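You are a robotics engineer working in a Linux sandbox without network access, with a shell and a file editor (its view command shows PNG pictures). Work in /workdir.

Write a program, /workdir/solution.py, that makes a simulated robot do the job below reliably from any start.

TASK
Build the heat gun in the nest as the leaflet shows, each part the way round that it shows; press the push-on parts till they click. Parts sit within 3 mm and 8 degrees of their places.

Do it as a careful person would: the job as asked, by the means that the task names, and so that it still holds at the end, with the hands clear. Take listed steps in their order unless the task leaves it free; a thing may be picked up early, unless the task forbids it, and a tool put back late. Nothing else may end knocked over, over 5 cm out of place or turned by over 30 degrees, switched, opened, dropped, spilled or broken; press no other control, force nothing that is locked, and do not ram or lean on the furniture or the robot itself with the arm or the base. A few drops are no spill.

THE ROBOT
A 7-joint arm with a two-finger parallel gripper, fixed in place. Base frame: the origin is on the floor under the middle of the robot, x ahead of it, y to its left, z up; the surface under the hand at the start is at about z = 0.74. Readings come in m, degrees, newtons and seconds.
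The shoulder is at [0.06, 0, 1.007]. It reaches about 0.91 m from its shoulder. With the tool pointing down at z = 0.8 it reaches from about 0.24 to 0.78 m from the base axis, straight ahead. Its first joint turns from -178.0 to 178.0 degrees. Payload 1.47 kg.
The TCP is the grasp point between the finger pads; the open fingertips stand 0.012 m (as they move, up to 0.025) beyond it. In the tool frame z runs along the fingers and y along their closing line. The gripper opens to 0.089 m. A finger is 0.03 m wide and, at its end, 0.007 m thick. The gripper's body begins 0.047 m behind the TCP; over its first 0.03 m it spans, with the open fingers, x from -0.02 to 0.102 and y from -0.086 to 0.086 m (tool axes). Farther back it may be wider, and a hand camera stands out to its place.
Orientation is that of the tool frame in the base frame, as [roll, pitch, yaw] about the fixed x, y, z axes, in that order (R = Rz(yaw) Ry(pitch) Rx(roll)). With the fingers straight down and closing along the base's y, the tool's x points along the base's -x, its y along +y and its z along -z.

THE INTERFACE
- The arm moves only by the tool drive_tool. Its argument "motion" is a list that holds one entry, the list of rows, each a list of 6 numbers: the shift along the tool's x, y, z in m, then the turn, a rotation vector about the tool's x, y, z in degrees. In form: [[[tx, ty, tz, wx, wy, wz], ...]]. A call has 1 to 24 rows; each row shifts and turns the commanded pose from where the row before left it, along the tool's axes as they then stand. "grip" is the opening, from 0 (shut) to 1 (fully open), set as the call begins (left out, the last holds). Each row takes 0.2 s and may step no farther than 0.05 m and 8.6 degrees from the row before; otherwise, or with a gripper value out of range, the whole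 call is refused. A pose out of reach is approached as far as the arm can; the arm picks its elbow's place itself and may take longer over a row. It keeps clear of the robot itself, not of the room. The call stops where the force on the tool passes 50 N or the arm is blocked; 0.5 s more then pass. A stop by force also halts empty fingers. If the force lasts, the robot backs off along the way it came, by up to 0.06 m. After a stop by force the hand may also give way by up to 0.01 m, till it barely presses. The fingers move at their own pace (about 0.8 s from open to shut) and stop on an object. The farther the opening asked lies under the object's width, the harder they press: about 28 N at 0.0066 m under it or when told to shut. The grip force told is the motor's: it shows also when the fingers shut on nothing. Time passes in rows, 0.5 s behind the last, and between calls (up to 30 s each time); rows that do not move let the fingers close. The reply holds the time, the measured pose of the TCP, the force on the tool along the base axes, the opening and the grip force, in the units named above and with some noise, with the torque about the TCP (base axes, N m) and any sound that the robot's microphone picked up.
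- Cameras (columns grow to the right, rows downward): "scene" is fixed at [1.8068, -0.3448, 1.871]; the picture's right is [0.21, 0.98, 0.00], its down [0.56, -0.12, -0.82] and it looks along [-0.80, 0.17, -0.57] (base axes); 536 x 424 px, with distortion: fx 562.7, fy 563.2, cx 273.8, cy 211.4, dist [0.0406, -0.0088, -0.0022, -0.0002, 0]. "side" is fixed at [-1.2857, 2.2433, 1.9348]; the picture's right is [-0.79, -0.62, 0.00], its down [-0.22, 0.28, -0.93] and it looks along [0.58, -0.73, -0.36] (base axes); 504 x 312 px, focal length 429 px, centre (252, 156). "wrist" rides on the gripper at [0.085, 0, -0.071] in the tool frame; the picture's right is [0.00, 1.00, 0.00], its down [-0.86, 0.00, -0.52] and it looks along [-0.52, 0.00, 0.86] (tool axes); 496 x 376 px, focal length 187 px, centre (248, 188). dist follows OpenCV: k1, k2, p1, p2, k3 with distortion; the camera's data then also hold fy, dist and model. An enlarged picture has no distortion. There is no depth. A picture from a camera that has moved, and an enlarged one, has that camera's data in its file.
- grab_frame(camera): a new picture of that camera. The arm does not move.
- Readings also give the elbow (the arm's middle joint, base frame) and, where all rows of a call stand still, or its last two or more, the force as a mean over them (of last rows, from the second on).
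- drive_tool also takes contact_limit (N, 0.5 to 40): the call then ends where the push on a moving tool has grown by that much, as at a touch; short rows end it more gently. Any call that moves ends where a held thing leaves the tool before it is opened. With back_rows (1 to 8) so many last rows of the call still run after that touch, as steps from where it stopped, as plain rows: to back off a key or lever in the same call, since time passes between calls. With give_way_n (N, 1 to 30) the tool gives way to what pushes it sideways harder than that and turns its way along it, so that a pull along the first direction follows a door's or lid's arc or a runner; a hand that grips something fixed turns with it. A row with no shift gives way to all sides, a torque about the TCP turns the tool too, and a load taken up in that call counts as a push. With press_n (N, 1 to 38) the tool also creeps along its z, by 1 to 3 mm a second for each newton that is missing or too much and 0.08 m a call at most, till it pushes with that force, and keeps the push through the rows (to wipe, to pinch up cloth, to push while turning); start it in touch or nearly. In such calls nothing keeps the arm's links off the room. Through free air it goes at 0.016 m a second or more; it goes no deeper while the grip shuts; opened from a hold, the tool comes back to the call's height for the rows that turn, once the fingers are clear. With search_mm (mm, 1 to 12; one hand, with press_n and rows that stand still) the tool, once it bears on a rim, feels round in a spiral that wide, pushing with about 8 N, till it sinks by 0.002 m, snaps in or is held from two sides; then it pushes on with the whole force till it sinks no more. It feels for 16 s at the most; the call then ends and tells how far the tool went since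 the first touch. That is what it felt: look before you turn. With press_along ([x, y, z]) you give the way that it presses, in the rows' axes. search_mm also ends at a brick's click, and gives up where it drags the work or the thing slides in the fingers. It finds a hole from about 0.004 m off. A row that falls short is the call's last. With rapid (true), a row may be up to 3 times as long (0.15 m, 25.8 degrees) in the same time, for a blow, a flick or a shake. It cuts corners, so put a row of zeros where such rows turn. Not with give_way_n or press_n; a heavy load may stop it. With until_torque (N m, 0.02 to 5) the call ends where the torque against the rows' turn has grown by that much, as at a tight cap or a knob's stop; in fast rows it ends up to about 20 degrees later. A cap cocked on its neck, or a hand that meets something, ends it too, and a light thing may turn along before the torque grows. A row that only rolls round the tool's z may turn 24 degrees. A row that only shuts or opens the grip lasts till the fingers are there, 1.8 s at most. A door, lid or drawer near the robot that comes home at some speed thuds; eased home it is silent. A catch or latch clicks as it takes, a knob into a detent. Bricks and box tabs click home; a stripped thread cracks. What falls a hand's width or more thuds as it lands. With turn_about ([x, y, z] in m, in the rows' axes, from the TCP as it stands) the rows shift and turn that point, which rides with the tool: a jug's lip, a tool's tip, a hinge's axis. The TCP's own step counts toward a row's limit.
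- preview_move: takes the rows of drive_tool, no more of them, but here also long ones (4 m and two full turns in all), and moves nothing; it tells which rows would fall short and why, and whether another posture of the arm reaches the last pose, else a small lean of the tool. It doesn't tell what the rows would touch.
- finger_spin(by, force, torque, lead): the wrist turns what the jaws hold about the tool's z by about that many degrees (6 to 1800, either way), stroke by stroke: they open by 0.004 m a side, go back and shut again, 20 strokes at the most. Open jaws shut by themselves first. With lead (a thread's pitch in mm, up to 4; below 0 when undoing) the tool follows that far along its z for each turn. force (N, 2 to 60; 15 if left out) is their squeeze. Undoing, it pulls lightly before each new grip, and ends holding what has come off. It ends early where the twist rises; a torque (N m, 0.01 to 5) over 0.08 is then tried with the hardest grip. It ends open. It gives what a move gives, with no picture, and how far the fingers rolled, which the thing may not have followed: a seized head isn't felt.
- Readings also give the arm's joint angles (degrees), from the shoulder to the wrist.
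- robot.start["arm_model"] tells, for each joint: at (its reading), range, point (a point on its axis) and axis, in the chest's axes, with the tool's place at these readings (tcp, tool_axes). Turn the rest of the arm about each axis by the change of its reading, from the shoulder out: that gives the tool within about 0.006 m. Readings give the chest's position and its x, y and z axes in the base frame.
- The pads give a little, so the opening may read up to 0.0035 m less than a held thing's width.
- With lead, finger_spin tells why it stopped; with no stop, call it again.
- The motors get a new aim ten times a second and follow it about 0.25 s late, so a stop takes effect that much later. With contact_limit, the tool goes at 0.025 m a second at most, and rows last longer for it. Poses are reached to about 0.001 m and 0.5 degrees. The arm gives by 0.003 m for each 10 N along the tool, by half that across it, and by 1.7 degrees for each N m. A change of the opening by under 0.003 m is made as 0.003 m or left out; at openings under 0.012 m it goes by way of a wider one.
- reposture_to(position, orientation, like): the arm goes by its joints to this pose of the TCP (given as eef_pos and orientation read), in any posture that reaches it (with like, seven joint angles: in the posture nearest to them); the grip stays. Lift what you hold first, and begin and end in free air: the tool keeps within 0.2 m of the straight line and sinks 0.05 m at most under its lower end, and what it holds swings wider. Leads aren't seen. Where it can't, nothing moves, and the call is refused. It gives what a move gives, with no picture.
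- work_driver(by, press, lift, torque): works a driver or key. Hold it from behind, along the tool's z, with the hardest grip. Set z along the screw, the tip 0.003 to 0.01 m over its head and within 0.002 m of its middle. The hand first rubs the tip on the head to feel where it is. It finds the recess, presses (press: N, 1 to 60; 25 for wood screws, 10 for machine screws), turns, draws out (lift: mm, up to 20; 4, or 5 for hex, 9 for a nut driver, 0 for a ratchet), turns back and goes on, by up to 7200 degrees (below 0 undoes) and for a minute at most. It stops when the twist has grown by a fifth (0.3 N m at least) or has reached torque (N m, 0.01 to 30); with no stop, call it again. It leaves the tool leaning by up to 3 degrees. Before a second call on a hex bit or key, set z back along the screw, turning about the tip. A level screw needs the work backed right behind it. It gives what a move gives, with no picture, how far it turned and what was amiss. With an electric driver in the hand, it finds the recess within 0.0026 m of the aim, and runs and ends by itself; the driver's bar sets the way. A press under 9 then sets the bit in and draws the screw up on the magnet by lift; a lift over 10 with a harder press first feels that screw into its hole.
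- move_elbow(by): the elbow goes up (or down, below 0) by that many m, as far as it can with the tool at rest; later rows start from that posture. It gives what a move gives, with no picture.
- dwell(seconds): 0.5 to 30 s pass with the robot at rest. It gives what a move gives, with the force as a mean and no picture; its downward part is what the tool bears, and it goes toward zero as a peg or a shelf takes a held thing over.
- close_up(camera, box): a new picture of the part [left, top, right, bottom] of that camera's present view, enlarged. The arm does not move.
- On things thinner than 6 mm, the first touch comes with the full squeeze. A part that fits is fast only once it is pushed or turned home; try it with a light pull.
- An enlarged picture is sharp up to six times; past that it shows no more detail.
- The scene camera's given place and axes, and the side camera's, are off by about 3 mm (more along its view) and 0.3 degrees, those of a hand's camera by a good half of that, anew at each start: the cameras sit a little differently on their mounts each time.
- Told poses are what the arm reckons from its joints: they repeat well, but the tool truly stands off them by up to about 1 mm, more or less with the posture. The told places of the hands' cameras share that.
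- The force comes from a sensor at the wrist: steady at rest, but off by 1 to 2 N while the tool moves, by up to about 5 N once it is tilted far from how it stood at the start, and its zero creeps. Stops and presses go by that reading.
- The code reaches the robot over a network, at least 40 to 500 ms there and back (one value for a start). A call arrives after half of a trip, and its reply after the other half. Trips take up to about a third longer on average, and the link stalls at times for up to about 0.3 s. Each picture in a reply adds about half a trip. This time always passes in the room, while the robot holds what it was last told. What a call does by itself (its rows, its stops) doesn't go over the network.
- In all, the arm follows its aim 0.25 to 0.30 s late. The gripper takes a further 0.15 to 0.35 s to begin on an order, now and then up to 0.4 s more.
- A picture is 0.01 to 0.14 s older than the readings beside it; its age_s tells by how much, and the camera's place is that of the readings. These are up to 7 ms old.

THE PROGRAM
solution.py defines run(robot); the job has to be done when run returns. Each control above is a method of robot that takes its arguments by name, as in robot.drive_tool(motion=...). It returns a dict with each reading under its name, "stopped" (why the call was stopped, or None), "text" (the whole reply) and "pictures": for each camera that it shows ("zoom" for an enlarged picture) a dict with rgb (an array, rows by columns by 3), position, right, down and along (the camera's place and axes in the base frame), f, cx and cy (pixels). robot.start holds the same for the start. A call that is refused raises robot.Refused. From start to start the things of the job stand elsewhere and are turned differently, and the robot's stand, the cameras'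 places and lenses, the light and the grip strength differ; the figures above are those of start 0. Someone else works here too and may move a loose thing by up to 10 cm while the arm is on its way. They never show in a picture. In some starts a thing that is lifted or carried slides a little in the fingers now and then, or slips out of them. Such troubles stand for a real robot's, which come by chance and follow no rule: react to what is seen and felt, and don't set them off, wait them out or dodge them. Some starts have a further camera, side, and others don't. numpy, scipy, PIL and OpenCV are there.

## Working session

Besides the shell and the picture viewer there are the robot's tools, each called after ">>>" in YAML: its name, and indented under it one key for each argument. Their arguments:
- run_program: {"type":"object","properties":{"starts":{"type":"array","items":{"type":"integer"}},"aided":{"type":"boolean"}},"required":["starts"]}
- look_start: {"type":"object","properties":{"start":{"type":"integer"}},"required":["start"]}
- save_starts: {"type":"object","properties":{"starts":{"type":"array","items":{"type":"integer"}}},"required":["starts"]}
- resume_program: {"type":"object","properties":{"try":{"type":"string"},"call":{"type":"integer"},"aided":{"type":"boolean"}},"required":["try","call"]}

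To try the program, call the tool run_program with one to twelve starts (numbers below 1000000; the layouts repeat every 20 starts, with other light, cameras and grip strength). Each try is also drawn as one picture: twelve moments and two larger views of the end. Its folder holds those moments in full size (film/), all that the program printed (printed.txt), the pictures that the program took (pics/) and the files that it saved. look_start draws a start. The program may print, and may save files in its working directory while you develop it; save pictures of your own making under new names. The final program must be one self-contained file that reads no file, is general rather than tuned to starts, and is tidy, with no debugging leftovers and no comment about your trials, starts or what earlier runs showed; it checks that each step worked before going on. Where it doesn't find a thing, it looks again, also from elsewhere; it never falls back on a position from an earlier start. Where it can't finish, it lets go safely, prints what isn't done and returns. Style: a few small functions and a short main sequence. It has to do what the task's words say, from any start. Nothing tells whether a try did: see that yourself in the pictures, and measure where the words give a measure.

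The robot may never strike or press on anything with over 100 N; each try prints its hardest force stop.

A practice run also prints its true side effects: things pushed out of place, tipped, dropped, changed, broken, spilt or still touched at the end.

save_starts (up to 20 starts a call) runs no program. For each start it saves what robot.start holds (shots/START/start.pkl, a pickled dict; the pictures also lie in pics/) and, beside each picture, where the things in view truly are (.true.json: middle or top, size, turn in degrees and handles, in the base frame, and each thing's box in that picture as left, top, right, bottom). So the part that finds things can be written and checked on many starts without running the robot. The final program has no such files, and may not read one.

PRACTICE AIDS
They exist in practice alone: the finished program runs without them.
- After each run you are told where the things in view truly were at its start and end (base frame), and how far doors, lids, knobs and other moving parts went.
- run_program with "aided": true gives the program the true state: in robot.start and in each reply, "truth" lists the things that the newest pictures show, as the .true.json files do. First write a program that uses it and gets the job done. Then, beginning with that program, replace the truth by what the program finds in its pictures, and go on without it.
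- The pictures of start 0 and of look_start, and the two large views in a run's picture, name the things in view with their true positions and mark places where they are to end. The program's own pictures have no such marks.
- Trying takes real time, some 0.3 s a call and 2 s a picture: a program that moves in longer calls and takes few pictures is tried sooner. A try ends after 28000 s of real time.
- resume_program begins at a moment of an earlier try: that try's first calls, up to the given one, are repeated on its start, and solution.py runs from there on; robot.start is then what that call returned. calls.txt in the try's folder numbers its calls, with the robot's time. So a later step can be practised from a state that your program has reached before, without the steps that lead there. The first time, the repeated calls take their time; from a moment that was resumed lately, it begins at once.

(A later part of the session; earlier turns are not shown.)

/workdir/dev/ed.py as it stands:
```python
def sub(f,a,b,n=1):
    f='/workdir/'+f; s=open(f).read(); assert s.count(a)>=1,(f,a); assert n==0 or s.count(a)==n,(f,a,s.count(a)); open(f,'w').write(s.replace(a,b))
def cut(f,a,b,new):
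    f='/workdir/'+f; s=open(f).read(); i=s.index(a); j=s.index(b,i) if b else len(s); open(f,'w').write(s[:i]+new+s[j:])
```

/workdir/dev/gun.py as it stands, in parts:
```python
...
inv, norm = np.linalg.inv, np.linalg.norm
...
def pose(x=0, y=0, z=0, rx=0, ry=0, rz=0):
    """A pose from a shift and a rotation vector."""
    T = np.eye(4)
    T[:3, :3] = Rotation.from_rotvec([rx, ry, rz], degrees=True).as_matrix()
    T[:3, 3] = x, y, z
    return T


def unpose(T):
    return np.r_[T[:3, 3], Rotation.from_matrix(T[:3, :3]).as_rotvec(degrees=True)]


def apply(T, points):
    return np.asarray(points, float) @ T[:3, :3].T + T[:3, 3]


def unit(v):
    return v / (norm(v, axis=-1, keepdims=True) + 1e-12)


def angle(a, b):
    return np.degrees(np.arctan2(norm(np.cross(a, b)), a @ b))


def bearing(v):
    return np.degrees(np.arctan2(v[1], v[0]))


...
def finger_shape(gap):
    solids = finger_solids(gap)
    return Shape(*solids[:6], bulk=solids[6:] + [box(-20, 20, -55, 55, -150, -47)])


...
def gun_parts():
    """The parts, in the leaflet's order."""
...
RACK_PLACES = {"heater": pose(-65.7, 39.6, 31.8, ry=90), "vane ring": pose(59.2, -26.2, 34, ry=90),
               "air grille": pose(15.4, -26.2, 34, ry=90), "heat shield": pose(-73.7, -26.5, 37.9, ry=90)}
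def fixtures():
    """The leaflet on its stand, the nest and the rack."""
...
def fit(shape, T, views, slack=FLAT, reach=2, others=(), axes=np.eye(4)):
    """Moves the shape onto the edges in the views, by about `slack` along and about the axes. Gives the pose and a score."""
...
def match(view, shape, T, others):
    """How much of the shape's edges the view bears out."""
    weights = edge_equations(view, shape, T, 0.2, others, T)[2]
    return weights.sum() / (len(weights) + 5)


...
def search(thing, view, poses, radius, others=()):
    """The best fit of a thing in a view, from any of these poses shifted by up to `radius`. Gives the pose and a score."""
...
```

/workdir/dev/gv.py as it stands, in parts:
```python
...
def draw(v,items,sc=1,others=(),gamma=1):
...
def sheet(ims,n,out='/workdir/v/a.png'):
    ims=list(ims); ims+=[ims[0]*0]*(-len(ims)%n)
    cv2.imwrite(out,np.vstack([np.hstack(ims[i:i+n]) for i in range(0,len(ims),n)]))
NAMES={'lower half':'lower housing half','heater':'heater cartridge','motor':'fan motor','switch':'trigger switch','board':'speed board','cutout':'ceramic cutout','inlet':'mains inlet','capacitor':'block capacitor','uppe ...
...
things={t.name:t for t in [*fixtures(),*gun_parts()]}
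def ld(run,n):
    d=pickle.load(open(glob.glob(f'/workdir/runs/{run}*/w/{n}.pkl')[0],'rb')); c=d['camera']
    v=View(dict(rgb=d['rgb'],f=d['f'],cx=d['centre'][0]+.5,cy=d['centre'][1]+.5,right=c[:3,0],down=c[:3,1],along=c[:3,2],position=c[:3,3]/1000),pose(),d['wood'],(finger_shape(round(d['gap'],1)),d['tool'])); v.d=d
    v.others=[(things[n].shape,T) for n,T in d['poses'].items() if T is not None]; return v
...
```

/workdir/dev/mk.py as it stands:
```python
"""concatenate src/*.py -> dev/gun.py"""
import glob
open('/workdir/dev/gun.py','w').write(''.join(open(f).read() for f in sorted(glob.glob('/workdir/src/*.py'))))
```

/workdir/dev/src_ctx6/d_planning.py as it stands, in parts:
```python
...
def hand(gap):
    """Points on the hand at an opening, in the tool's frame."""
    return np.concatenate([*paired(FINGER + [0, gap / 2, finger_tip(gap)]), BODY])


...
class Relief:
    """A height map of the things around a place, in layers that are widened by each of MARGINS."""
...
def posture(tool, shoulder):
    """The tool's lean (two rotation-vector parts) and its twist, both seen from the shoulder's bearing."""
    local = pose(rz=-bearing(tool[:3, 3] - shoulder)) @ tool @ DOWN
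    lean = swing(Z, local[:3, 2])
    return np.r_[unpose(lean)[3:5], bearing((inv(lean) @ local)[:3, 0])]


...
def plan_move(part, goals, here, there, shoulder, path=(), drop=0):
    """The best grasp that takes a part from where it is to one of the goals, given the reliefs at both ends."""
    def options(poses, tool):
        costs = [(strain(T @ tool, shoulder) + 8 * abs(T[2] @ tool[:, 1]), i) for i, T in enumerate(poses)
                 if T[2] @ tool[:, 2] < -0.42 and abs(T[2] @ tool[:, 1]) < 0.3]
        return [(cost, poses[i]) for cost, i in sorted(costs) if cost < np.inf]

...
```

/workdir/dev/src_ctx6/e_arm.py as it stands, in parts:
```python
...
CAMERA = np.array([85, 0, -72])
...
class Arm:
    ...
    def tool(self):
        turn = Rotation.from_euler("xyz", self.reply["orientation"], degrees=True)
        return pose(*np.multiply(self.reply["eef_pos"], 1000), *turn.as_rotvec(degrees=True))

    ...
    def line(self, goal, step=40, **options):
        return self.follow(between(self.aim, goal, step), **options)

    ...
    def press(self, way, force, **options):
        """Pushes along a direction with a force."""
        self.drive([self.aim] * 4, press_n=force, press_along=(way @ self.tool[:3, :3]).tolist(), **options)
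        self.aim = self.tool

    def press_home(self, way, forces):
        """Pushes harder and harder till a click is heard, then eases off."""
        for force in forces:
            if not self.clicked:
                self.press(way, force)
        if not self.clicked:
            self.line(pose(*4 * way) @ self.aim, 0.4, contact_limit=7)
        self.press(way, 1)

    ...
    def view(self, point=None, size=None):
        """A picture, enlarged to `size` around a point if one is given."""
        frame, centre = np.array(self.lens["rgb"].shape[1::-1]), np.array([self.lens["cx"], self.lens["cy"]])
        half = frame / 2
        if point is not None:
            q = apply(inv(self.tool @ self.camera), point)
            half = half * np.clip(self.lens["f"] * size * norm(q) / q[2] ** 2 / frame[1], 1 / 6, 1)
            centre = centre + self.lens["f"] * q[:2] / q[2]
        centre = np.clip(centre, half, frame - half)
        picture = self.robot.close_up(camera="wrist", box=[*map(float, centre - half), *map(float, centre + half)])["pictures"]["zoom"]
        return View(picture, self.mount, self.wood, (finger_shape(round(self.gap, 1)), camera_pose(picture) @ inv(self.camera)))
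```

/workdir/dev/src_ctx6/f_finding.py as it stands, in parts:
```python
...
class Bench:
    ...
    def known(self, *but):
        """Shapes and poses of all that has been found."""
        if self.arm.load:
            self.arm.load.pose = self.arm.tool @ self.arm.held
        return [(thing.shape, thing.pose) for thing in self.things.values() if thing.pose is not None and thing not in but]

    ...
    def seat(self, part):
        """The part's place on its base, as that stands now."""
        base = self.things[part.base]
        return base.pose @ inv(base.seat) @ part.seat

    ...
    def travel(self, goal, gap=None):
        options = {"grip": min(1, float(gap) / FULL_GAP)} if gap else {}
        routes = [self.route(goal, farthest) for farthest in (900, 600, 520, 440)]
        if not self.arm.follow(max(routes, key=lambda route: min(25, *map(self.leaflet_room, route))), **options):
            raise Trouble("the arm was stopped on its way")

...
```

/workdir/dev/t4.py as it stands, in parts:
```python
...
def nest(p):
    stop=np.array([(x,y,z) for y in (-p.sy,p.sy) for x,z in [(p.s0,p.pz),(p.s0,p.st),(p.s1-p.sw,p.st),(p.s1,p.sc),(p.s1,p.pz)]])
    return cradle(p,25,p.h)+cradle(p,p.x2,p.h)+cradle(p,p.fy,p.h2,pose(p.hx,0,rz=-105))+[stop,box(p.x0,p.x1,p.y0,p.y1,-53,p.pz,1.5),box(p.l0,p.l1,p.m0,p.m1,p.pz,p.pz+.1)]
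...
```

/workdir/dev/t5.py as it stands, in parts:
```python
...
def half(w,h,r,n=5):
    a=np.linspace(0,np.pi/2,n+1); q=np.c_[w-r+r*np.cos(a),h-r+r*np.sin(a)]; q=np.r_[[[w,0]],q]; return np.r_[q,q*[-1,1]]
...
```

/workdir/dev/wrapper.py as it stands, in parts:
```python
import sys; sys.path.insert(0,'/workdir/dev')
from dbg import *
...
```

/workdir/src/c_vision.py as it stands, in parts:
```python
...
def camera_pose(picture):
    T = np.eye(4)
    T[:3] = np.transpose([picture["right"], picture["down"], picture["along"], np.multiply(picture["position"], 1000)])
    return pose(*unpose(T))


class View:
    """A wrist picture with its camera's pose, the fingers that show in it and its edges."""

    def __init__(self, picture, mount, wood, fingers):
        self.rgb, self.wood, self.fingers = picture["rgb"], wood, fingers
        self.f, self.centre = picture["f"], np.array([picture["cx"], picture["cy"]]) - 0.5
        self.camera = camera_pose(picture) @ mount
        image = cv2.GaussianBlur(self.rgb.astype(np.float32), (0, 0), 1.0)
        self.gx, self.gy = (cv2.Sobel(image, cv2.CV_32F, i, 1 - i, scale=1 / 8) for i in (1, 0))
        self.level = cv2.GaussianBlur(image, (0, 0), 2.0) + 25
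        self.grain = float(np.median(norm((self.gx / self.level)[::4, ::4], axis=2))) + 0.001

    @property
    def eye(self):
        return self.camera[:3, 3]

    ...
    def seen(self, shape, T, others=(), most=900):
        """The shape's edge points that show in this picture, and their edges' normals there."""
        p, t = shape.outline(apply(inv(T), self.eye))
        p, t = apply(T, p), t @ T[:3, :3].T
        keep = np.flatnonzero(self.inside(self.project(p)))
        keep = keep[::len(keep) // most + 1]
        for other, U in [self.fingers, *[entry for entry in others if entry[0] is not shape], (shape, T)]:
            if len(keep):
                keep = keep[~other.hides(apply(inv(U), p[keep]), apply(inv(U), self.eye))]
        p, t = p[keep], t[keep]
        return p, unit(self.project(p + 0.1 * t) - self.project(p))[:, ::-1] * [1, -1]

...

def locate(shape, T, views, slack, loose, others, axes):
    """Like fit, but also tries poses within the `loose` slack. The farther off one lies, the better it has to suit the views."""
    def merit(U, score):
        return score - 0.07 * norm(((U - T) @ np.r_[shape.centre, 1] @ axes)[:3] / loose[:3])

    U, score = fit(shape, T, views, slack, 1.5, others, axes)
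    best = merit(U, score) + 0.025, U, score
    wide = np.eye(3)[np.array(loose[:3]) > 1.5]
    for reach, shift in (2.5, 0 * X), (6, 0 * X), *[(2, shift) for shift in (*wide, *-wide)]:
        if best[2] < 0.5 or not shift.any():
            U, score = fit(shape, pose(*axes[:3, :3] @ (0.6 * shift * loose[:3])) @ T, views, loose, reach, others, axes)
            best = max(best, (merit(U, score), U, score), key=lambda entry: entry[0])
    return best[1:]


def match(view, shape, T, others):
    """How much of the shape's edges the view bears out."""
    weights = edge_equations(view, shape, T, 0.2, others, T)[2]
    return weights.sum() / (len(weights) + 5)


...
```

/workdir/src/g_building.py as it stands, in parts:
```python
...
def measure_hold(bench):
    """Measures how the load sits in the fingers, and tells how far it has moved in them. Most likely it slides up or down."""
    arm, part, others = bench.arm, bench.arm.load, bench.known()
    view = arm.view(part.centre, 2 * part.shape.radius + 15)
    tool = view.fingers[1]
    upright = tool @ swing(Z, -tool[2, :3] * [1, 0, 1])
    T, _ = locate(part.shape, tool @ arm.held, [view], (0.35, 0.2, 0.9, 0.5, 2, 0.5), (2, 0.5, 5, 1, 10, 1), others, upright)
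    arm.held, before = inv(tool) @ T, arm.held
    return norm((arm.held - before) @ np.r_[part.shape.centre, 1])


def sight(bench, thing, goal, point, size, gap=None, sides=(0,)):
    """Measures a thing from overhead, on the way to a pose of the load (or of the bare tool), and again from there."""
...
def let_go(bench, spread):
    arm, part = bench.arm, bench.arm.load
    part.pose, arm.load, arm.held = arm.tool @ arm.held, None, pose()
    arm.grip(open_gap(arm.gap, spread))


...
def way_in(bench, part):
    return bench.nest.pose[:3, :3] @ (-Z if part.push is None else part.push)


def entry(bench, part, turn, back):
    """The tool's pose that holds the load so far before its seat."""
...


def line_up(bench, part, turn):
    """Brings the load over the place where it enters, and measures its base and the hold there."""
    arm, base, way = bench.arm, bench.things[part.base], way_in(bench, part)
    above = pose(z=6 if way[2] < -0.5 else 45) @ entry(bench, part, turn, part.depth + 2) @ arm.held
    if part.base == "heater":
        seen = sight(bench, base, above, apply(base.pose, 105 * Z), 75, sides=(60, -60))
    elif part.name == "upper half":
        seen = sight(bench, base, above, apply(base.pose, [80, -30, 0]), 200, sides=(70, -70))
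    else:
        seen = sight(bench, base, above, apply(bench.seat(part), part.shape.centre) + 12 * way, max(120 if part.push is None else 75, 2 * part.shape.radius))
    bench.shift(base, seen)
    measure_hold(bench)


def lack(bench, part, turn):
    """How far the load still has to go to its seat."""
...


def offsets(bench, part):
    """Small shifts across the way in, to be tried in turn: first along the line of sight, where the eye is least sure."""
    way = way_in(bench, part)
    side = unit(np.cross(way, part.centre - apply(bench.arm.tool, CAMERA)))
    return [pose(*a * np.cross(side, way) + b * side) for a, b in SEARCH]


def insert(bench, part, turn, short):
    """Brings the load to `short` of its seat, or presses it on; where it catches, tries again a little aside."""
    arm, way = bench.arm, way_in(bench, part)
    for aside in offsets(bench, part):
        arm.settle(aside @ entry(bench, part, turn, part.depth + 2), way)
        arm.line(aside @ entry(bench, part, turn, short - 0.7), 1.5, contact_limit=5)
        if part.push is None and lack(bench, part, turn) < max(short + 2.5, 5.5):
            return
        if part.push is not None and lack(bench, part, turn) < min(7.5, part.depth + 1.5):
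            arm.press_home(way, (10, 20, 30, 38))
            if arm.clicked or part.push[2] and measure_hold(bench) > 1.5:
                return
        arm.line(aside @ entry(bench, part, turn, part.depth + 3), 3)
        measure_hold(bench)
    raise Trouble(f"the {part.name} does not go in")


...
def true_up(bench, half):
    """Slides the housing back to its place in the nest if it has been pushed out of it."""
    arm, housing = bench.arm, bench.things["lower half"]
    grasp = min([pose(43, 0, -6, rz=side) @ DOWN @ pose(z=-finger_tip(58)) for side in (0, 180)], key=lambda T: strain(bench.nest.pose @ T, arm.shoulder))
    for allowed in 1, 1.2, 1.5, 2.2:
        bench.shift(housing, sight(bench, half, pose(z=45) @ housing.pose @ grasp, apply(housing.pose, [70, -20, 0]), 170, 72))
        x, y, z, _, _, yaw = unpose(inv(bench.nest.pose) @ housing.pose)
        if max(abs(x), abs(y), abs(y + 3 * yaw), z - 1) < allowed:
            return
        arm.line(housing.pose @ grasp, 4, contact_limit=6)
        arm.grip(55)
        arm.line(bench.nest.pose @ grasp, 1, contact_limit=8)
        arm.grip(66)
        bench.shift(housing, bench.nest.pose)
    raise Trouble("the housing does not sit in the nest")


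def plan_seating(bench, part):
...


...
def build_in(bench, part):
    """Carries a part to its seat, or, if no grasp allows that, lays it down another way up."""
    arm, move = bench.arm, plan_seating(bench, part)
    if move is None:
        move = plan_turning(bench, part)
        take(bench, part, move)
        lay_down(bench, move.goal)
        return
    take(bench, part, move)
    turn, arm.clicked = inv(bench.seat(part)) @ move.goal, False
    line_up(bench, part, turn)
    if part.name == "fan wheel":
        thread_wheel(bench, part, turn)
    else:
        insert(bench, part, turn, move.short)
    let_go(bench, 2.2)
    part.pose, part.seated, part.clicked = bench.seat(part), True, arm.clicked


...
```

View /workdir/v/a.png

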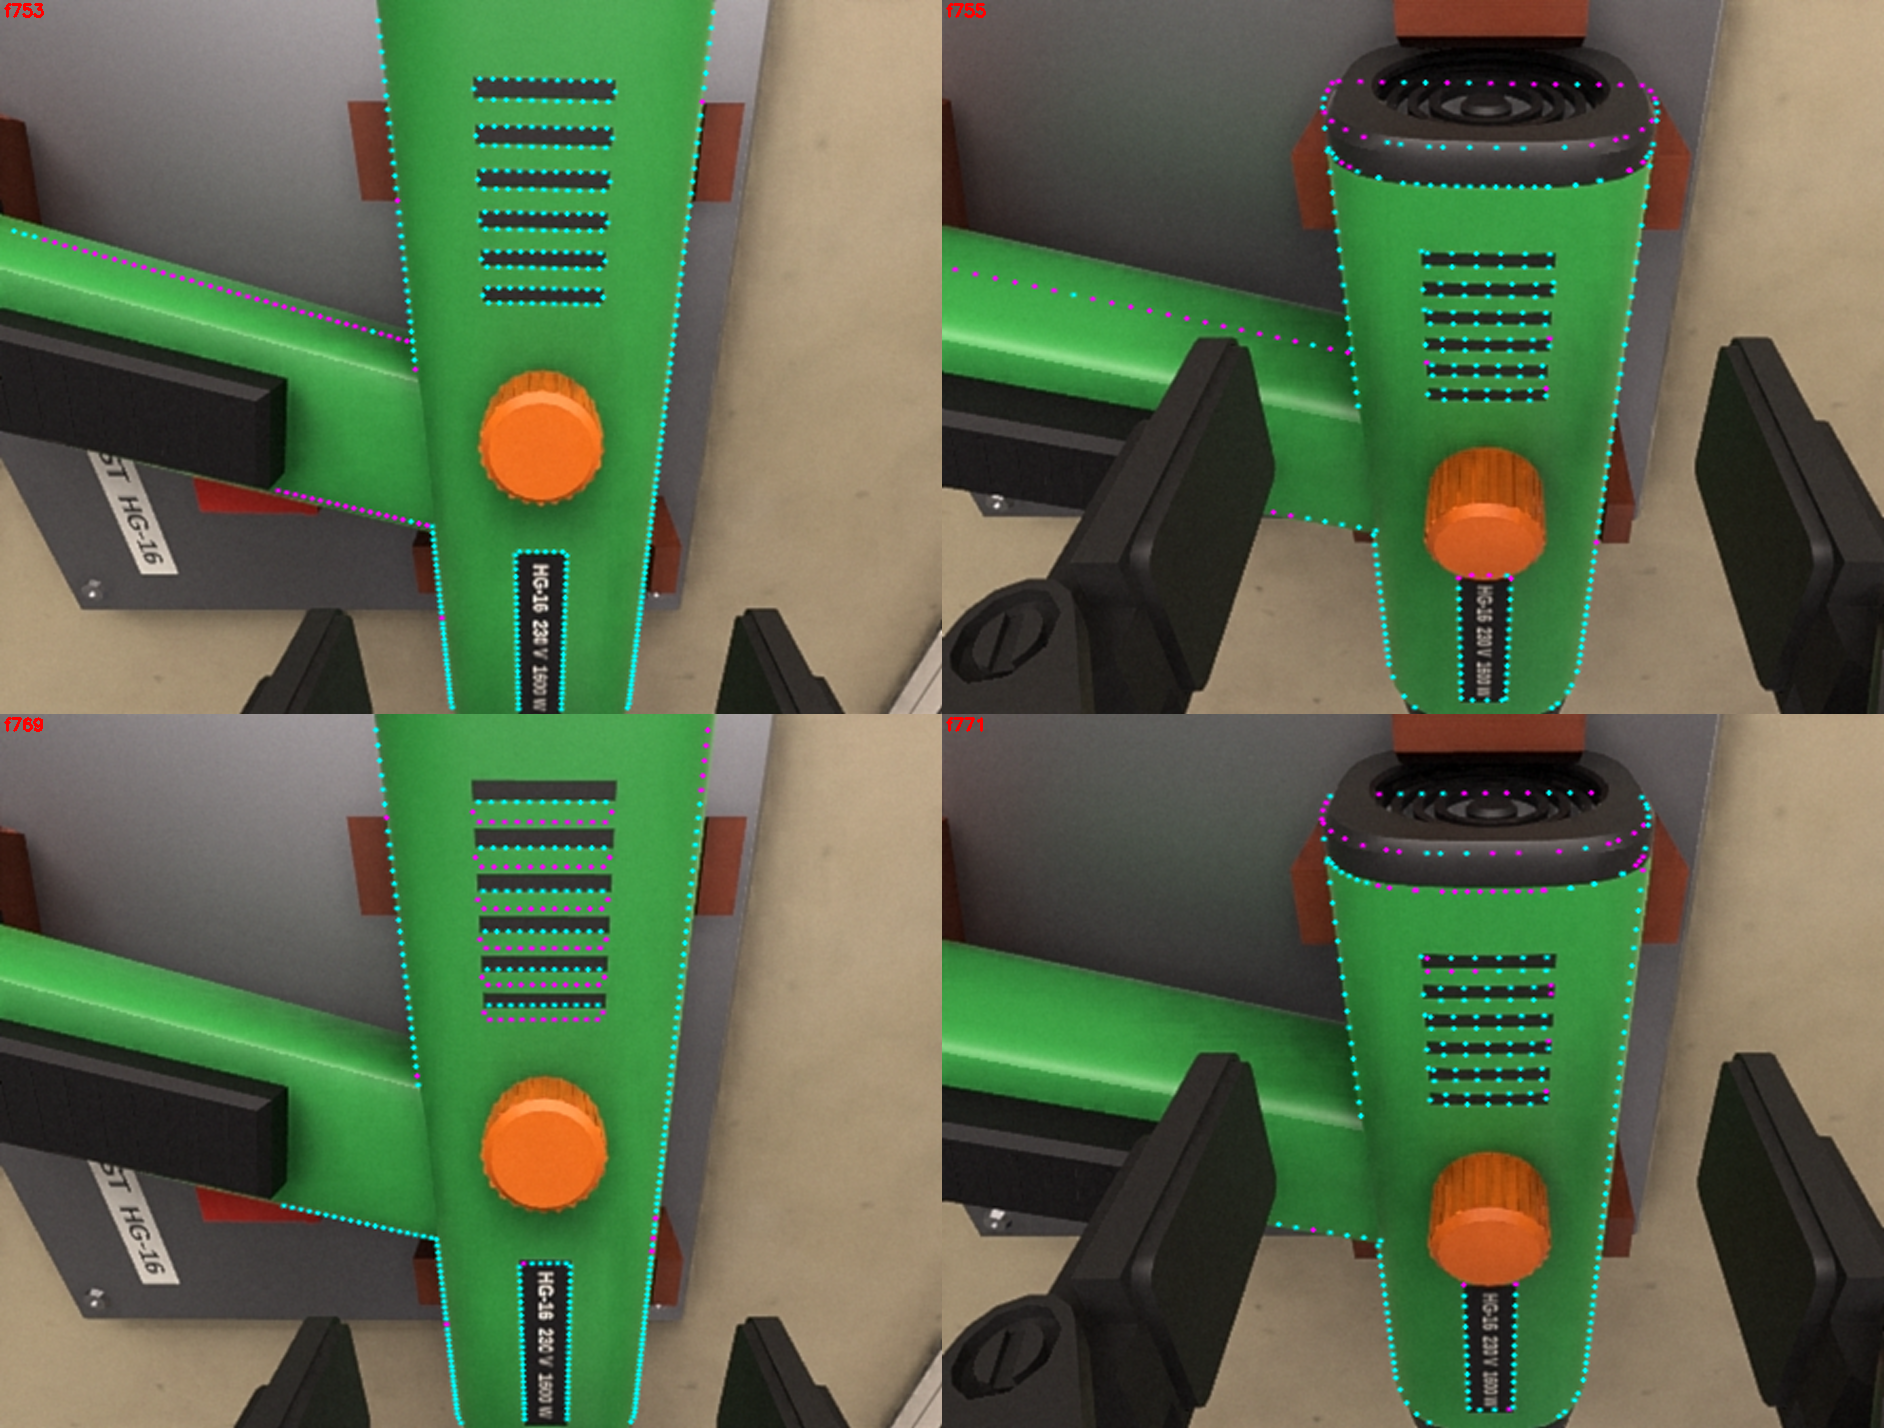

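```bash
cd /workdir; cat > dev/t26.py <<'E'
from gv import *
for a,b in (753,755),(761,763),(769,771):
    vs=[ld('033_start5',a),ld('033_start5',b)]; P=vs[1].d['poses']; th=things['upper half']; N=P['nest']; oth=vs[1].others
    for x0 in (-1,0,1,2):
        for reach in (1.5,.7):
            T,s=fit(th.shape,N@pose(x0),vs,(1.5, 1.5, 0.4, 0.25, 0.25, 1),reach,oth,N); print(a,x0,reach,unpose(inv(N)@T).round(1),round(s,2),[round(match(v,th.shape,T,oth),2) for v in vs])
    for v in vs:
        T,s=fit(th.shape,N,[v],(1.5, 1.5, 0.04, 0.025, 0.025, 1),.7,oth,N); print('  single',unpose(inv(N)@T).round(1),round(s,2))
E
cd dev; python t26.py
```

```text
753 -1 1.5 [-0.8  0.2  0.5  0.   0.2 -0.6] 0.55 [np.float64(0.61), np.float64(0.47)]
753 -1 0.7 [-0.8  0.2  0.5  0.   0.3 -0.6] 0.55 [np.float64(0.61), np.float64(0.47)]
753 0 1.5 [-0.8  0.2  0.5  0.   0.2 -0.6] 0.55 [np.float64(0.6), np.float64(0.47)]
753 0 0.7 [-0.8  0.2  0.5  0.   0.3 -0.6] 0.55 [np.float64(0.6), np.float64(0.47)]
753 1 1.5 [ 1.7  0.2  0.8 -0.1  0.2 -0.6] 0.68 [np.float64(0.7), np.float64(0.64)]
753 1 0.7 [ 1.7  0.2  0.8 -0.   0.2 -0.6] 0.68 [np.float64(0.7), np.float64(0.64)]
753 2 1.5 [ 1.8  0.2  0.8 -0.1  0.1 -0.6] 0.68 [np.float64(0.69), np.float64(0.65)]
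753 2 0.7 [ 1.8  0.2  0.8 -0.1  0.2 -0.6] 0.68 [np.float64(0.7), np.float64(0.65)]
  single [-0.7  0.2  0.   0.   0.  -0.6] 0.6
  single [-0.4  0.  -0.   0.  -0.  -0.5] 0.47
761 -1 1.5 [-0.1 -0.2  0.6  0.1  0.2 -0.1] 0.67 [np.float64(0.68), np.float64(0.64)]
761 -1 0.7 [-0.1 -0.2  0.6  0.1  0.1 -0.1] 0.67 [np.float64(0.68), np.float64(0.64)]
761 0 1.5 [-0.1 -0.2  0.6  0.   0.1 -0.1] 0.67 [np.float64(0.68), np.float64(0.64)]
761 0 0.7 [-0.1 -0.2  0.6  0.   0.2 -0.1] 0.67 [np.float64(0.69), np.float64(0.64)]
761 1 1.5 [-0.1 -0.2  0.6 -0.   0.2 -0.1] 0.67 [np.float64(0.68), np.float64(0.65)]
761 1 0.7 [-0.1 -0.2  0.6 -0.   0.1 -0.1] 0.67 [np.float64(0.68), np.float64(0.65)]
761 2 1.5 [ 2.  -0.   1.2  0.2  0.6 -0.1] 0.56 [np.float64(0.58), np.float64(0.52)]
761 2 0.7 [ 2.  -0.   1.3  0.2  0.6 -0.1] 0.56 [np.float64(0.58), np.float64(0.52)]
  single [ 0.  -0.2  0.   0.   0.  -0.1] 0.67
  single [ 0.5 -0.7 -0.  -0.  -0.   0. ] 0.64
769 -1 1.5 [-0.9  0.   1.3  0.1  0.4  0. ] 0.67 [np.float64(0.7), np.float64(0.61)]
769 -1 0.7 [-0.9  0.   1.3  0.1  0.4  0. ] 0.67 [np.float64(0.7), np.float64(0.61)]
769 0 1.5 [-0.9 -0.   1.2  0.1  0.3  0. ] 0.67 [np.float64(0.7), np.float64(0.61)]
769 0 0.7 [-0.9 -0.   1.2  0.1  0.3  0. ] 0.67 [np.float64(0.7), np.float64(0.61)]
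769 1 1.5 [ 1.6 -0.6 -1.2 -0.3 -0.3  0.2] 0.6 [np.float64(0.57), np.float64(0.62)]
769 1 0.7 [ 1.6 -0.6 -1.2 -0.3 -0.3  0.2] 0.6 [np.float64(0.57), np.float64(0.62)]
769 2 1.5 [ 1.4  0.1  1.2  0.2  0.6 -0. ] 0.52 [np.float64(0.57), np.float64(0.49)]
769 2 0.7 [ 1.3  0.2  1.6  0.2  0.7 -0. ] 0.54 [np.float64(0.56), np.float64(0.51)]
  single [-0.6 -0.2  0.  -0.   0.   0. ] 0.68
  single [ 0.4 -0.5 -0.  -0.  -0.   0.1] 0.65
```

```bash
cd /workdir; cat > /tmp/e.py <<'E'
import sys; sys.path.insert(0,'/workdir/dev')
from ed import *
C,D,A,F,G='src/c_vision.py','src/d_planning.py','src/e_arm.py','src/f_finding.py','src/g_building.py'
cut(C,'def locate(','def match(','''def locate(shape, T, views, slack, loose, others, axes):
    """Like fit, but also tries poses within the `loose` slack. The farther off one lies, the better it has to suit the views."""
    def merit(U, score):
        return score - 0.06 * norm(unpose(inv(frame) @ U @ inv(T) @ frame) / loose)

    frame, wide = pose(*apply(T, shape.centre), *unpose(axes)[3:]), np.eye(3)[np.array(loose[:3]) > 1.5]
    U, score = fit(shape, T, views, slack, 1.5, others, axes)
    best = merit(U, score) + 0.025, U, score
    for reach, shift in (2.5, 0 * X), (6, 0 * X), *[(1.5, shift) for shift in (*wide, *-wide)]:
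        if best[2] < 0.62:
            U, score = fit(shape, pose(*axes[:3, :3] @ (0.6 * shift * loose[:3])) @ T, views, loose, reach, others, axes)
            best = max(best, (merit(U, score), U, score), key=lambda entry: entry[0])
    return best[1:]


''')
sub(C,'''"""A wrist picture with its camera's pose, the fingers that show in it and its edges."""

    def __init__(self, picture, mount, wood, fingers):
        self.rgb, self.wood, self.fingers = picture["rgb"], wood, fingers''','''"""A wrist picture with its camera's pose, its edges, and the shapes and poses of the fingers and their load."""

    def __init__(self, picture, mount, wood, fingers, *load):
        self.rgb, self.wood, self.fingers, self.load = picture["rgb"], wood, fingers, load''')
sub(C,'for entry in others if entry[0] is not shape]','for entry in (*self.load, *others) if entry[0] is not shape]')
sub(A,'''        return View(picture, self.mount, self.wood, (finger_shape(round(self.gap, 1)), camera_pose(picture) @ inv(self.camera)))''',
'''        tool = camera_pose(picture) @ inv(self.camera)
        load = [(self.load.shape, tool @ self.held)] if self.load else []
        return View(picture, self.mount, self.wood, (finger_shape(round(self.gap, 1)), tool), *load)''')
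sub(F,'''        """Shapes and poses of all that has been found."""
        if self.arm.load:
            self.arm.load.pose = self.arm.tool @ self.arm.held
        return [(thing.shape, thing.pose) for thing in self.things.values() if thing.pose is not None and thing not in but]''',
'''        """Shapes and poses of all that has been found and is not in the hand."""
        return [(thing.shape, thing.pose) for thing in self.things.values() if thing.pose is not None and thing not in (self.arm.load, *but)]''')
sub(G,'''    arm, part, others = bench.arm, bench.arm.load, bench.known()
    view = arm.view(part.centre, 2''','''    arm, part = bench.arm, bench.arm.load
    view = arm.view(apply(arm.tool @ arm.held, part.shape.centre), 2''')
sub(G,'(2, 0.5, 5, 1, 10, 1), others, upright)','(2, 0.5, 5, 1, 10, 1), bench.known(), upright)')
sub(G,'side = unit(np.cross(way, part.centre - apply(bench.arm.tool, CAMERA)))','side = unit(np.cross(way, bench.arm.tool[:3, :3] @ (apply(bench.arm.held, part.shape.centre) - CAMERA)))')
sub(A,'''        """Pushes harder and harder till a click is heard, then eases off."""
        for force in forces:
            if not self.clicked:
                self.press(way, force)
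        if not self.clicked:
            self.line(pose(*4 * way) @ self.aim, 0.4, contact_limit=7)
        self.press(way, 1)''','''        """Pushes harder and harder till a click is heard, then eases off. As the arm gives outward, a downward push aims inward."""
        way = unit(way + 0.45 * way[2] * unit((self.tool[:3, 3] - self.shoulder) * [1, 1, 0]))
        for force in forces:
            if not self.clicked:
                self.press(way, force)
        if not self.clicked and max(forces) > 30:
            self.line(pose(*4 * way) @ self.aim, 0.4, contact_limit=5)
        self.press(way, 1)''')
sub(G,'''    elif part.name == "upper half":
        seen = sight(bench, base, above, apply(base.pose, [80, -30, 0]), 200, sides=(70, -70))
''','''    elif part.name == "upper half":
        bench.travel(above @ inv(arm.held))
        seen = base.pose
''')
sub(G,'''        if part.push is not None and lack(bench, part, turn) < min(7.5, part.depth + 1.5):
            arm.press_home(way, (10, 20, 30, 38))
            if arm.clicked or part.push[2] and measure_hold(bench) > 1.5:
                return
''','''        if part.push is not None and lack(bench, part, turn) < min(7.5, 0.3 * part.depth + 3.5):
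            if press_on(bench, part):
                return
''')
sub(G,'''def insert(bench''','''def press_on(bench, part):
    """Presses the load onto its seat. True if it has clicked, or rests there and needs a harder push than the grip can give."""
    arm, large = bench.arm, part.name == "upper half"
    with suppress(Lost):
        arm.press_home(way_in(bench, part), (10, 18) if large else (10, 20, 30, 38))
        return arm.clicked or large or part.push[2] and measure_hold(bench) > 1.5
    return True


def insert(bench''')
sub(G,'''        bench.shift(housing, sight(bench, half, pose(z=45) @ housing.pose @ grasp, apply(housing.pose, [70, -20, 0]), 170, 72))
''','''        move_housing(sight(bench, half, pose(z=45) @ half.pose @ grasp, apply(half.pose, [70, -20, 0]), 170, 72))
''')
sub(G,'''        bench.shift(housing, bench.nest.pose)
    raise''','''        move_housing(bench.nest.pose)
    raise''')
sub(G,'''    """Slides the housing back to its place in the nest if it has been pushed out of it."""
''','''    """Slides the housing back to its place in the nest if it has been pushed out of it."""
    def move_housing(T):
        bench.shift(housing, T)
        bench.shift(half, T)

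''')
sub(G,'''    arm, move = bench.arm, plan_seating(bench, part)
''','''    if part.name == "upper half":
        true_up(bench, bench.things[part.base])
    arm, move = bench.arm, plan_seating(bench, part)
''')
sub(D,'abs(T[2] @ tool[:, 1]) < 0.3]','abs(T[2] @ tool[:, 1]) < (0.6 if part.turns == ROUND else 0.3)]')
E
python /tmp/e.py; grep -n "\.centre" src/g_building.py src/f_finding.py | cut -c1-200
```

```text
src/g_building.py:11:    view = arm.view(apply(arm.tool @ arm.held, part.shape.centre), 2 * part.shape.radius + 15)
src/g_building.py:16:    return norm((arm.held - before) @ np.r_[part.shape.centre, 1])
src/g_building.py:49:    part.pose = sight(bench, part, pose(z=rise + 12) @ part.pose @ move.grasp, part.centre, 2 * part.shape.radius + 15, gap)
src/g_building.py:101:        seen = sight(bench, base, above, apply(bench.seat(part), part.shape.centre) + 12 * way, max(120 if part.push is None else 75, 2 * part.shape.radius))
src/g_building.py:114:    side = unit(np.cross(way, bench.arm.tool[:3, :3] @ (apply(bench.arm.held, part.shape.centre) - CAMERA)))
src/g_building.py:146:    view = bench.arm.view(motor.centre, 70)
src/g_building.py:227:    return plan_move(part, [goal @ T for T in part.alike], bench.relief(part.centre, part), bench.relief(goal[:3, 3], part),
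src/g_building.py:233:    here = bench.relief(part.centre, part)
src/g_building.py:236:            goals = [pose(*spot, rz=yaw) @ pose(*-apply(rest, part.shape.centre)[:2]) @ rest for yaw in range(0, 360, 30)]
src/g_building.py:279:    tool, seat = from_posture(part.centre, (0, 0, bench.arm.twist_posture()[2].clip(-150, 150)), bench.arm.shoulder), bench.seat(part)
src/g_building.py:281:    T = sight(bench, part, tool, part.centre, 2 * part.shape.radius + 15, FULL_GAP)
src/g_building.py:282:    off = norm(apply(T, part.shape.centre) - apply(seat, part.shape.centre))
src/f_finding.py:113:                 - 0.03 * norm(spots - part.centre, axis=1))
src/f_finding.py:129:            if rough is not None and self.on_table(apply(rough, thing.shape.centre)):
src/f_finding.py:150:            self.overlook(self.nest.centre, [twist], 230)
src/f_finding.py:173:        middle = apply(hint, part.shape.centre)
src/f_finding.py:195:        part.seated = part.seated and norm(apply(found, part.shape.centre) - part.centre) < 12
```

```bash
cd /workdir; cat > /tmp/e.py <<'E'
import sys; sys.path.insert(0,'/workdir/dev')
from ed import *
C,D,A,F,G='src/c_vision.py','src/d_planning.py','src/e_arm.py','src/f_finding.py','src/g_building.py'
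sub(G,'''    if part.name == "upper half":
        true_up(bench, bench.things[part.base])''','''    if part.name == "upper half" and norm(part.centre - bench.nest.centre) > 120:
        true_up(bench, bench.things[part.base])''')
E
python /tmp/e.py; cat > dev/t27.py <<'E'
from gv import *
import sys
SH=np.array([60,0,1007.])
NESTS={1:pose(515,249,794,rz=-90),3:pose(515,149,794,rz=-90),4:pose(515,200,794,rz=-90),5:pose(328.6,541,794,rz=-45),6:pose(565,49,794,rz=-90),7:pose(565,49,794,rz=-90)}
for s in map(int,sys.argv[1].split(',')):
    parts=gun_parts(); leaf,nest,rack=fixtures(); nest.pose=NESTS.get(s,NESTS[4])
    h=tr.T['heater cartridge'][s]; sh=tr.T['heat shield'][s]
    yaw=sh['yaw']; best=None
    for k in range(4):
        R=pose(rz=yaw+90*k); R=pose(*(np.array(h['centre'][:2])*1000-apply(R@RACK_PLACES['heater'],[0,0,63.9])[:2]),740)@R
        e=norm(apply(R@RACK_PLACES['heat shield'],[0,0,22])[:2]-np.array(sh['centre'][:2])*1000)
        if best is None or e<best[0]: best=e,R
    rack.pose=best[1]
    for p in parts:
        if p.name in RACK_PLACES: p.pose=rack.pose@RACK_PLACES[p.name]; continue
        t=tr.T[NAMES.get(p.name,p.name)].get(s)
        if t is None: p.pose=pose(-300,0,740); continue
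        r=p.rests[0]; yaw=t['yaw']
        if p.name=='nozzle': yaw=yaw-90-bearing(r[:3,2])
        if p.name=='grip pad': yaw-=15
        p.pose=pose(t['centre'][0]*1000,t['centre'][1]*1000,740,rz=yaw)@pose(*-apply(r,p.shape.middle)[:2])@r
    out=f'{s} (rack {best[0]:.0f}): '
    for p in parts:
        r=norm((p.centre-SH)[:2])
        if p.pose[0,3]>0 and (r>690 or r<270 or p.name in sys.argv[2:]):
            here=Relief(p.centre,740,[(q.shape,q.pose) for q in parts+[rack] if q is not p and q.pose is not None and not q.seated])
            there=Relief(apply(nest.pose@p.seat,p.shape.centre),740,[(q.shape,q.pose) for q in parts+[nest] if q is not p and (q.seated or q is nest)])
            way=nest.pose[:3,:3]@(-Z if p.push is None else p.push)
            path=[-way*p.depth/2,-way*(p.depth+2)] if abs(way[2])<.5 else []
            m=plan_move(p,[nest.pose@p.seat@a for a in p.alike],here,there,SH,path,0 if p.push is not None else 6); kind=''
            if m is None:
                for rest in sorted(p.rests, key=lambda rest: min(angle(rest[2, :3], (p.seat @ T)[2, :3]) for T in p.alike)):
                    spot=np.array([450,-100,740.]); m=plan_move(p,[pose(*spot, rz=yaw) @ pose(*-apply(rest, p.shape.centre)[:2]) @ rest for yaw in range(0, 360, 30)],here,Relief(spot,740,[]),SH); kind='turn '
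                    if m: break
            out+=f'\n   {p.name} r{r:.0f} '+(f'{kind}m{m.merit:.1f} w{m.width} sh{m.short:.1f} pick{posture(m.source@m.grasp,SH).round()} ytilt{(m.source@m.grasp)[2,1]:.2f} place{posture(m.goal@m.grasp,SH).round()}' if m else 'NONE!!!!')
        p.pose=nest.pose@p.seat; p.seated=True
    print(out,flush=True)
E
cd dev; python -c "import mk"; (python t27.py 0,1,2,3,4,5,6,7,8,9 heater > /tmp/a.txt 2>&1 &  python t27.py 10,11,12,13,14,15,16,17,18,19 heater > /tmp/b.txt 2>&1; wait); cat /tmp/a.txt /tmp/b.txt
```

```text
0 (rack 1): 
   heater r655 m7.6 w34.9 sh0.0 pick[ -0.   0. -50.] ytilt0.00 place[ -0.   0. -88.]
   trigger r229 m10.1 w30.2 sh1.3 pick[-0.  0. 42.] ytilt0.00 place[  -0.    0. -119.]
1 (rack 2): 
   heater r555 m7.5 w34.9 sh0.0 pick[ -0.   0. -67.] ytilt0.00 place[ -0.   0. -95.]
   trigger r690 m8.9 w30.2 sh1.8 pick[ -4.  -9. -24.] ytilt0.00 place[  -8.    6. -127.]
   upper half r791 m2.0 w42 sh0.0 pick[ 5. -9. 30.] ytilt0.00 place[ -7.  -7. -42.]
2 (rack 2): 
   heater r740 m-5.1 w34.9 sh6.0 pick[-27. -14. -63.] ytilt0.00 place[-30.   2. -93.]
   vane ring r714 m9.9 w8 sh1.1 pick[  8. -12.  34.] ytilt0.00 place[ -0.   0. -13.]
   air grille r691 m13.2 w6 sh0.0 pick[-0.  0. 31.] ytilt0.00 place[ -0.   0. -23.]
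   upper half r737 m5.4 w58 sh0.0 pick[ -3. -10. -15.] ytilt0.00 place[  -9.    3. -109.]
3 (rack 1): 
   heater r696 m6.0 w34.9 sh0.0 pick[ -8.  -6. -50.] ytilt0.00 place[-10.  -1. -82.]
   capacitor r237 m4.5 w26 sh1.3 pick[ -0.   0. -91.] ytilt0.00 place[ -0.   0. -31.]
4 (rack 1): 
   heater r674 m7.5 w34.9 sh0.0 pick[ -0.   0. -76.] ytilt0.00 place[ -0.   0. -88.]
   trigger r226 m10.4 w30.2 sh1.3 pick[ 0. -0. 23.] ytilt-0.00 place[-0.  0. 61.]
5 (rack 2): 
   heater r711 m1.2 w34.9 sh0.0 pick[-18.  -9. -62.] ytilt0.00 place[-20.  -0. -89.]
   fan wheel r791 turn m5.6 w44.4 sh0.0 pick[-43. -42. -45.] ytilt0.00 place[-7. 29. 14.]
   upper half r720 m5.1 w42 sh0.0 pick[ -0.   0. -67.] ytilt0.00 place[ -0.   0. -30.]
   nozzle r808 turn m9.2 w39.6 sh0.0 pick[ 13. -26.  26.] ytilt0.00 place[ 27.   8. 107.]
6 (rack 2): 
   heater r735 m-4.9 w34.9 sh6.0 pick[-27. -13. -64.] ytilt0.00 place[-29.  -7. -76.]
   vane ring r708 m9.9 w8 sh1.1 pick[  8. -13.  33.] ytilt0.00 place[-0.  0.  6.]
   fan wheel r816 turn m5.2 w44.4 sh0.0 pick[ 31. -39.  39.] ytilt0.00 place[-9. 39. 14.]
   upper half r711 m5.8 w42 sh0.0 pick[-0.  0.  3.] ytilt0.00 place[ -0.   0. -12.]
   nozzle r735 m10.7 w39.6 sh0.0 pick[  2. -21.   6.] ytilt-0.00 place[ -0.   0. 110.]
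7 (rack 1): 
   heater r794 NONE!!!!
   vane ring r770 m8.9 w8 sh1.1 pick[ 17. -24.  35.] ytilt0.00 place[-0.  0.  6.]
   air grille r746 m12.2 w6 sh0.0 pick[  8. -13.  32.] ytilt0.00 place[-0.  0. -5.]
   heat shield r712 m8.1 w57.0 sh0.0 pick[ -9.  -5. -63.] ytilt0.00 place[-10.  -3. -74.]
8 (rack 2): 
   heater r585 m7.6 w34.9 sh0.0 pick[ -0.   0. -58.] ytilt0.00 place[ -0.   0. -88.]
   motor r238 m2.3 w27.6 sh4.8 pick[ 2. 30. -4.] ytilt0.00 place[ -57.   18. -107.]
9 (rack 1): 
   heater r690 m6.0 w34.9 sh0.0 pick[ -8.  -6. -56.] ytilt0.00 place[-10.  -0. -89.]
   trigger r222 m10.1 w30.2 sh1.3 pick[  -0.    0. -110.] ytilt-0.00 place[-0.  0. 61.]
   grip pad r761 NONE!!!!
10 (rack 1): 
   heater r739 m-4.8 w34.9 sh6.0 pick[-26. -15. -59.] ytilt0.00 place[-30.   2. -93.]
   vane ring r719 m9.9 w8 sh1.1 pick[  9. -12.  38.] ytilt0.00 place[ -0.   0. -13.]
   fan wheel r788 turn m5.7 w44.4 sh0.0 pick[-34. -37. -42.] ytilt0.00 place[-9. 39. 14.]
   air grille r693 m13.1 w6 sh0.0 pick[-0.  0. 35.] ytilt0.00 place[ -0.   0. -23.]
   upper half r716 m5.8 w58 sh0.0 pick[ -7.  -7. -45.] ytilt0.00 place[ 9. -3. 72.]
11 (rack 0): 
   heater r684 m6.0 w34.9 sh0.0 pick[ -8.  -6. -55.] ytilt0.00 place[-10.  -0. -89.]
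   inlet r716 m13.1 w17 sh0.0 pick[ -1. -10.  -4.] ytilt0.00 place[  -8.    6. -130.]
   capacitor r749 m2.5 w26 sh5.4 pick[ 16. -12.  53.] ytilt0.00 place[-12. -16. -38.]
   upper half r729 m6.7 w58 sh0.0 pick[-0.  0. 32.] ytilt0.00 place[  -0.    0. -109.]
12 (rack 1): 
   heater r691 m6.0 w34.9 sh0.0 pick[ -8.  -6. -55.] ytilt0.00 place[-10.  -0. -89.]
   fan wheel r761 turn m5.8 w44.4 sh0.0 pick[ 49. -35.  54.] ytilt0.00 place[-7. 29. 14.]
   inlet r695 m13.8 w17 sh0.3 pick[ -0.   0. -44.] ytilt0.00 place[-0.  0. 49.]
   upper half r719 m5.7 w58 sh0.0 pick[ -7.  -7. -43.] ytilt0.00 place[ 9. -3. 72.]
13 (rack 1): 
   heater r746 m-9.0 w34.9 sh5.6 pick[-37. -15. -68.] ytilt0.00 place[-40.   3. -94.]
   vane ring r712 m9.9 w8 sh1.1 pick[  7. -13.  29.] ytilt0.00 place[ -0.   0. -13.]
   air grille r693 m13.1 w6 sh0.0 pick[-0.  0. 25.] ytilt-0.00 place[ -0.   0. -23.]
   upper half r726 m6.7 w58 sh0.0 pick[-0.  0. 48.] ytilt0.00 place[  -0.    0. -109.]
14 (rack 1): 
   heater r753 m-4.4 w34.9 sh6.0 pick[-17. -25. -34.] ytilt0.00 place[-30.   2. -93.]
   vane ring r773 m-6.5 w50 sh5.5 pick[-18. -36. -27.] ytilt0.00 place[39. -9. 78.]
   air grille r734 m11.5 w6 sh0.0 pick[ 26. -14.  62.] ytilt0.00 place[ -0.   0. -23.]
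15 (rack 1): 
   heater r634 m7.6 w34.9 sh0.0 pick[ -0.   0. -48.] ytilt0.00 place[ -0.   0. -88.]
   board r735 m9.8 w18.1 sh2.0 pick[ -4.  -9. -22.] ytilt0.00 place[  6.   8. 145.]
16 (rack 1): 
   heater r694 m7.0 w34.9 sh0.0 pick[-0.  0. 91.] ytilt-0.00 place[-0.  0. 92.]
   trigger r237 m10.1 w30.2 sh1.3 pick[  0.   0. 111.] ytilt-0.00 place[-0.  0. 61.]
   capacitor r695 m4.7 w26 sh1.3 pick[ -0.   0. -39.] ytilt0.00 place[ -0.   0. -39.]
17 (rack 2): 
   heater r697 m5.9 w34.9 sh0.0 pick[ -8.  -6. -54.] ytilt0.00 place[-10.  -0. -89.]
18 (rack 1): 
   heater r677 m6.0 w34.9 sh0.0 pick[ -8.  -7. -49.] ytilt0.00 place[-10.  -0. -89.]
   trigger r250 m10.1 w30.2 sh1.3 pick[  0.   0. 109.] ytilt-0.00 place[-0.  0. 61.]
19 (rack 0): 
   heater r709 m1.1 w34.9 sh0.0 pick[-18.  -8. -65.] ytilt0.00 place[-20.  -0. -89.]
   motor r806 m1.7 w27.6 sh4.8 pick[  4. -30.   8.] ytilt0.00 place[-57.  18.  73.]
   upper half r776 m1.5 w58 sh0.0 pick[ 17. -10.  60.] ytilt0.00 place[ -19.    7. -109.]
```

```bash
cd /workdir; for r in 033_start4 033_start5 032_start3; do grep -A8 -E "> take (heat shield|air grille|heater)" runs/$r/log.txt | grep "fit " | cut -c1-60; done; cat > dev/t28.py <<'E'
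from gv import *
import re
ims=[]
for r in ('033_start4','033_start5','032_start3','032_start1'):
    L=open(f'/workdir/runs/{r}/log.txt').read()
    for nm in ('heater','heat shield'):
        m=re.search(r'> take %s\n.*?fit %s \[(\d+), (\d+)\]'%(nm,nm),L,re.S)
        for k in (1,):
            v=ld(r,int(m[k])); ims.append(draw(v,[],1,gamma=.7))
sheet(ims,4)
E
cd dev; python t28.py
```

```text
    fit heater [106, 108] [0.17 -1.34 0.17 -0.08 -0.42 0.27]
    fit air grille [239, 241] [0.57 -0.93 -0.67 0.03 0.06 0.
    fit heat shield [526, 528] [0.38 -0.85 0.15 0.05 0.04 0.
    fit heater [105, 107] [1.03 -1.83 0.29 -0.01 -0.45 0.16]
    fit air grille [235, 237] [0.43 -1.59 0.64 0.01 -0.08 0.
    fit heat shield [498, 500] [0.01 -1.62 0.51 0.01 -0.11 0
    fit heater [111, 113] [-4.50 0.99 -0.38 -0.02 0.30 0.29]
    fit air grille [320, 322] [-4.02 2.33 -0.25 0.00 -0.03 -
    fit heat shield [568, 570] [-4.42 3.30 0.05 0.03 -0.05 -
```

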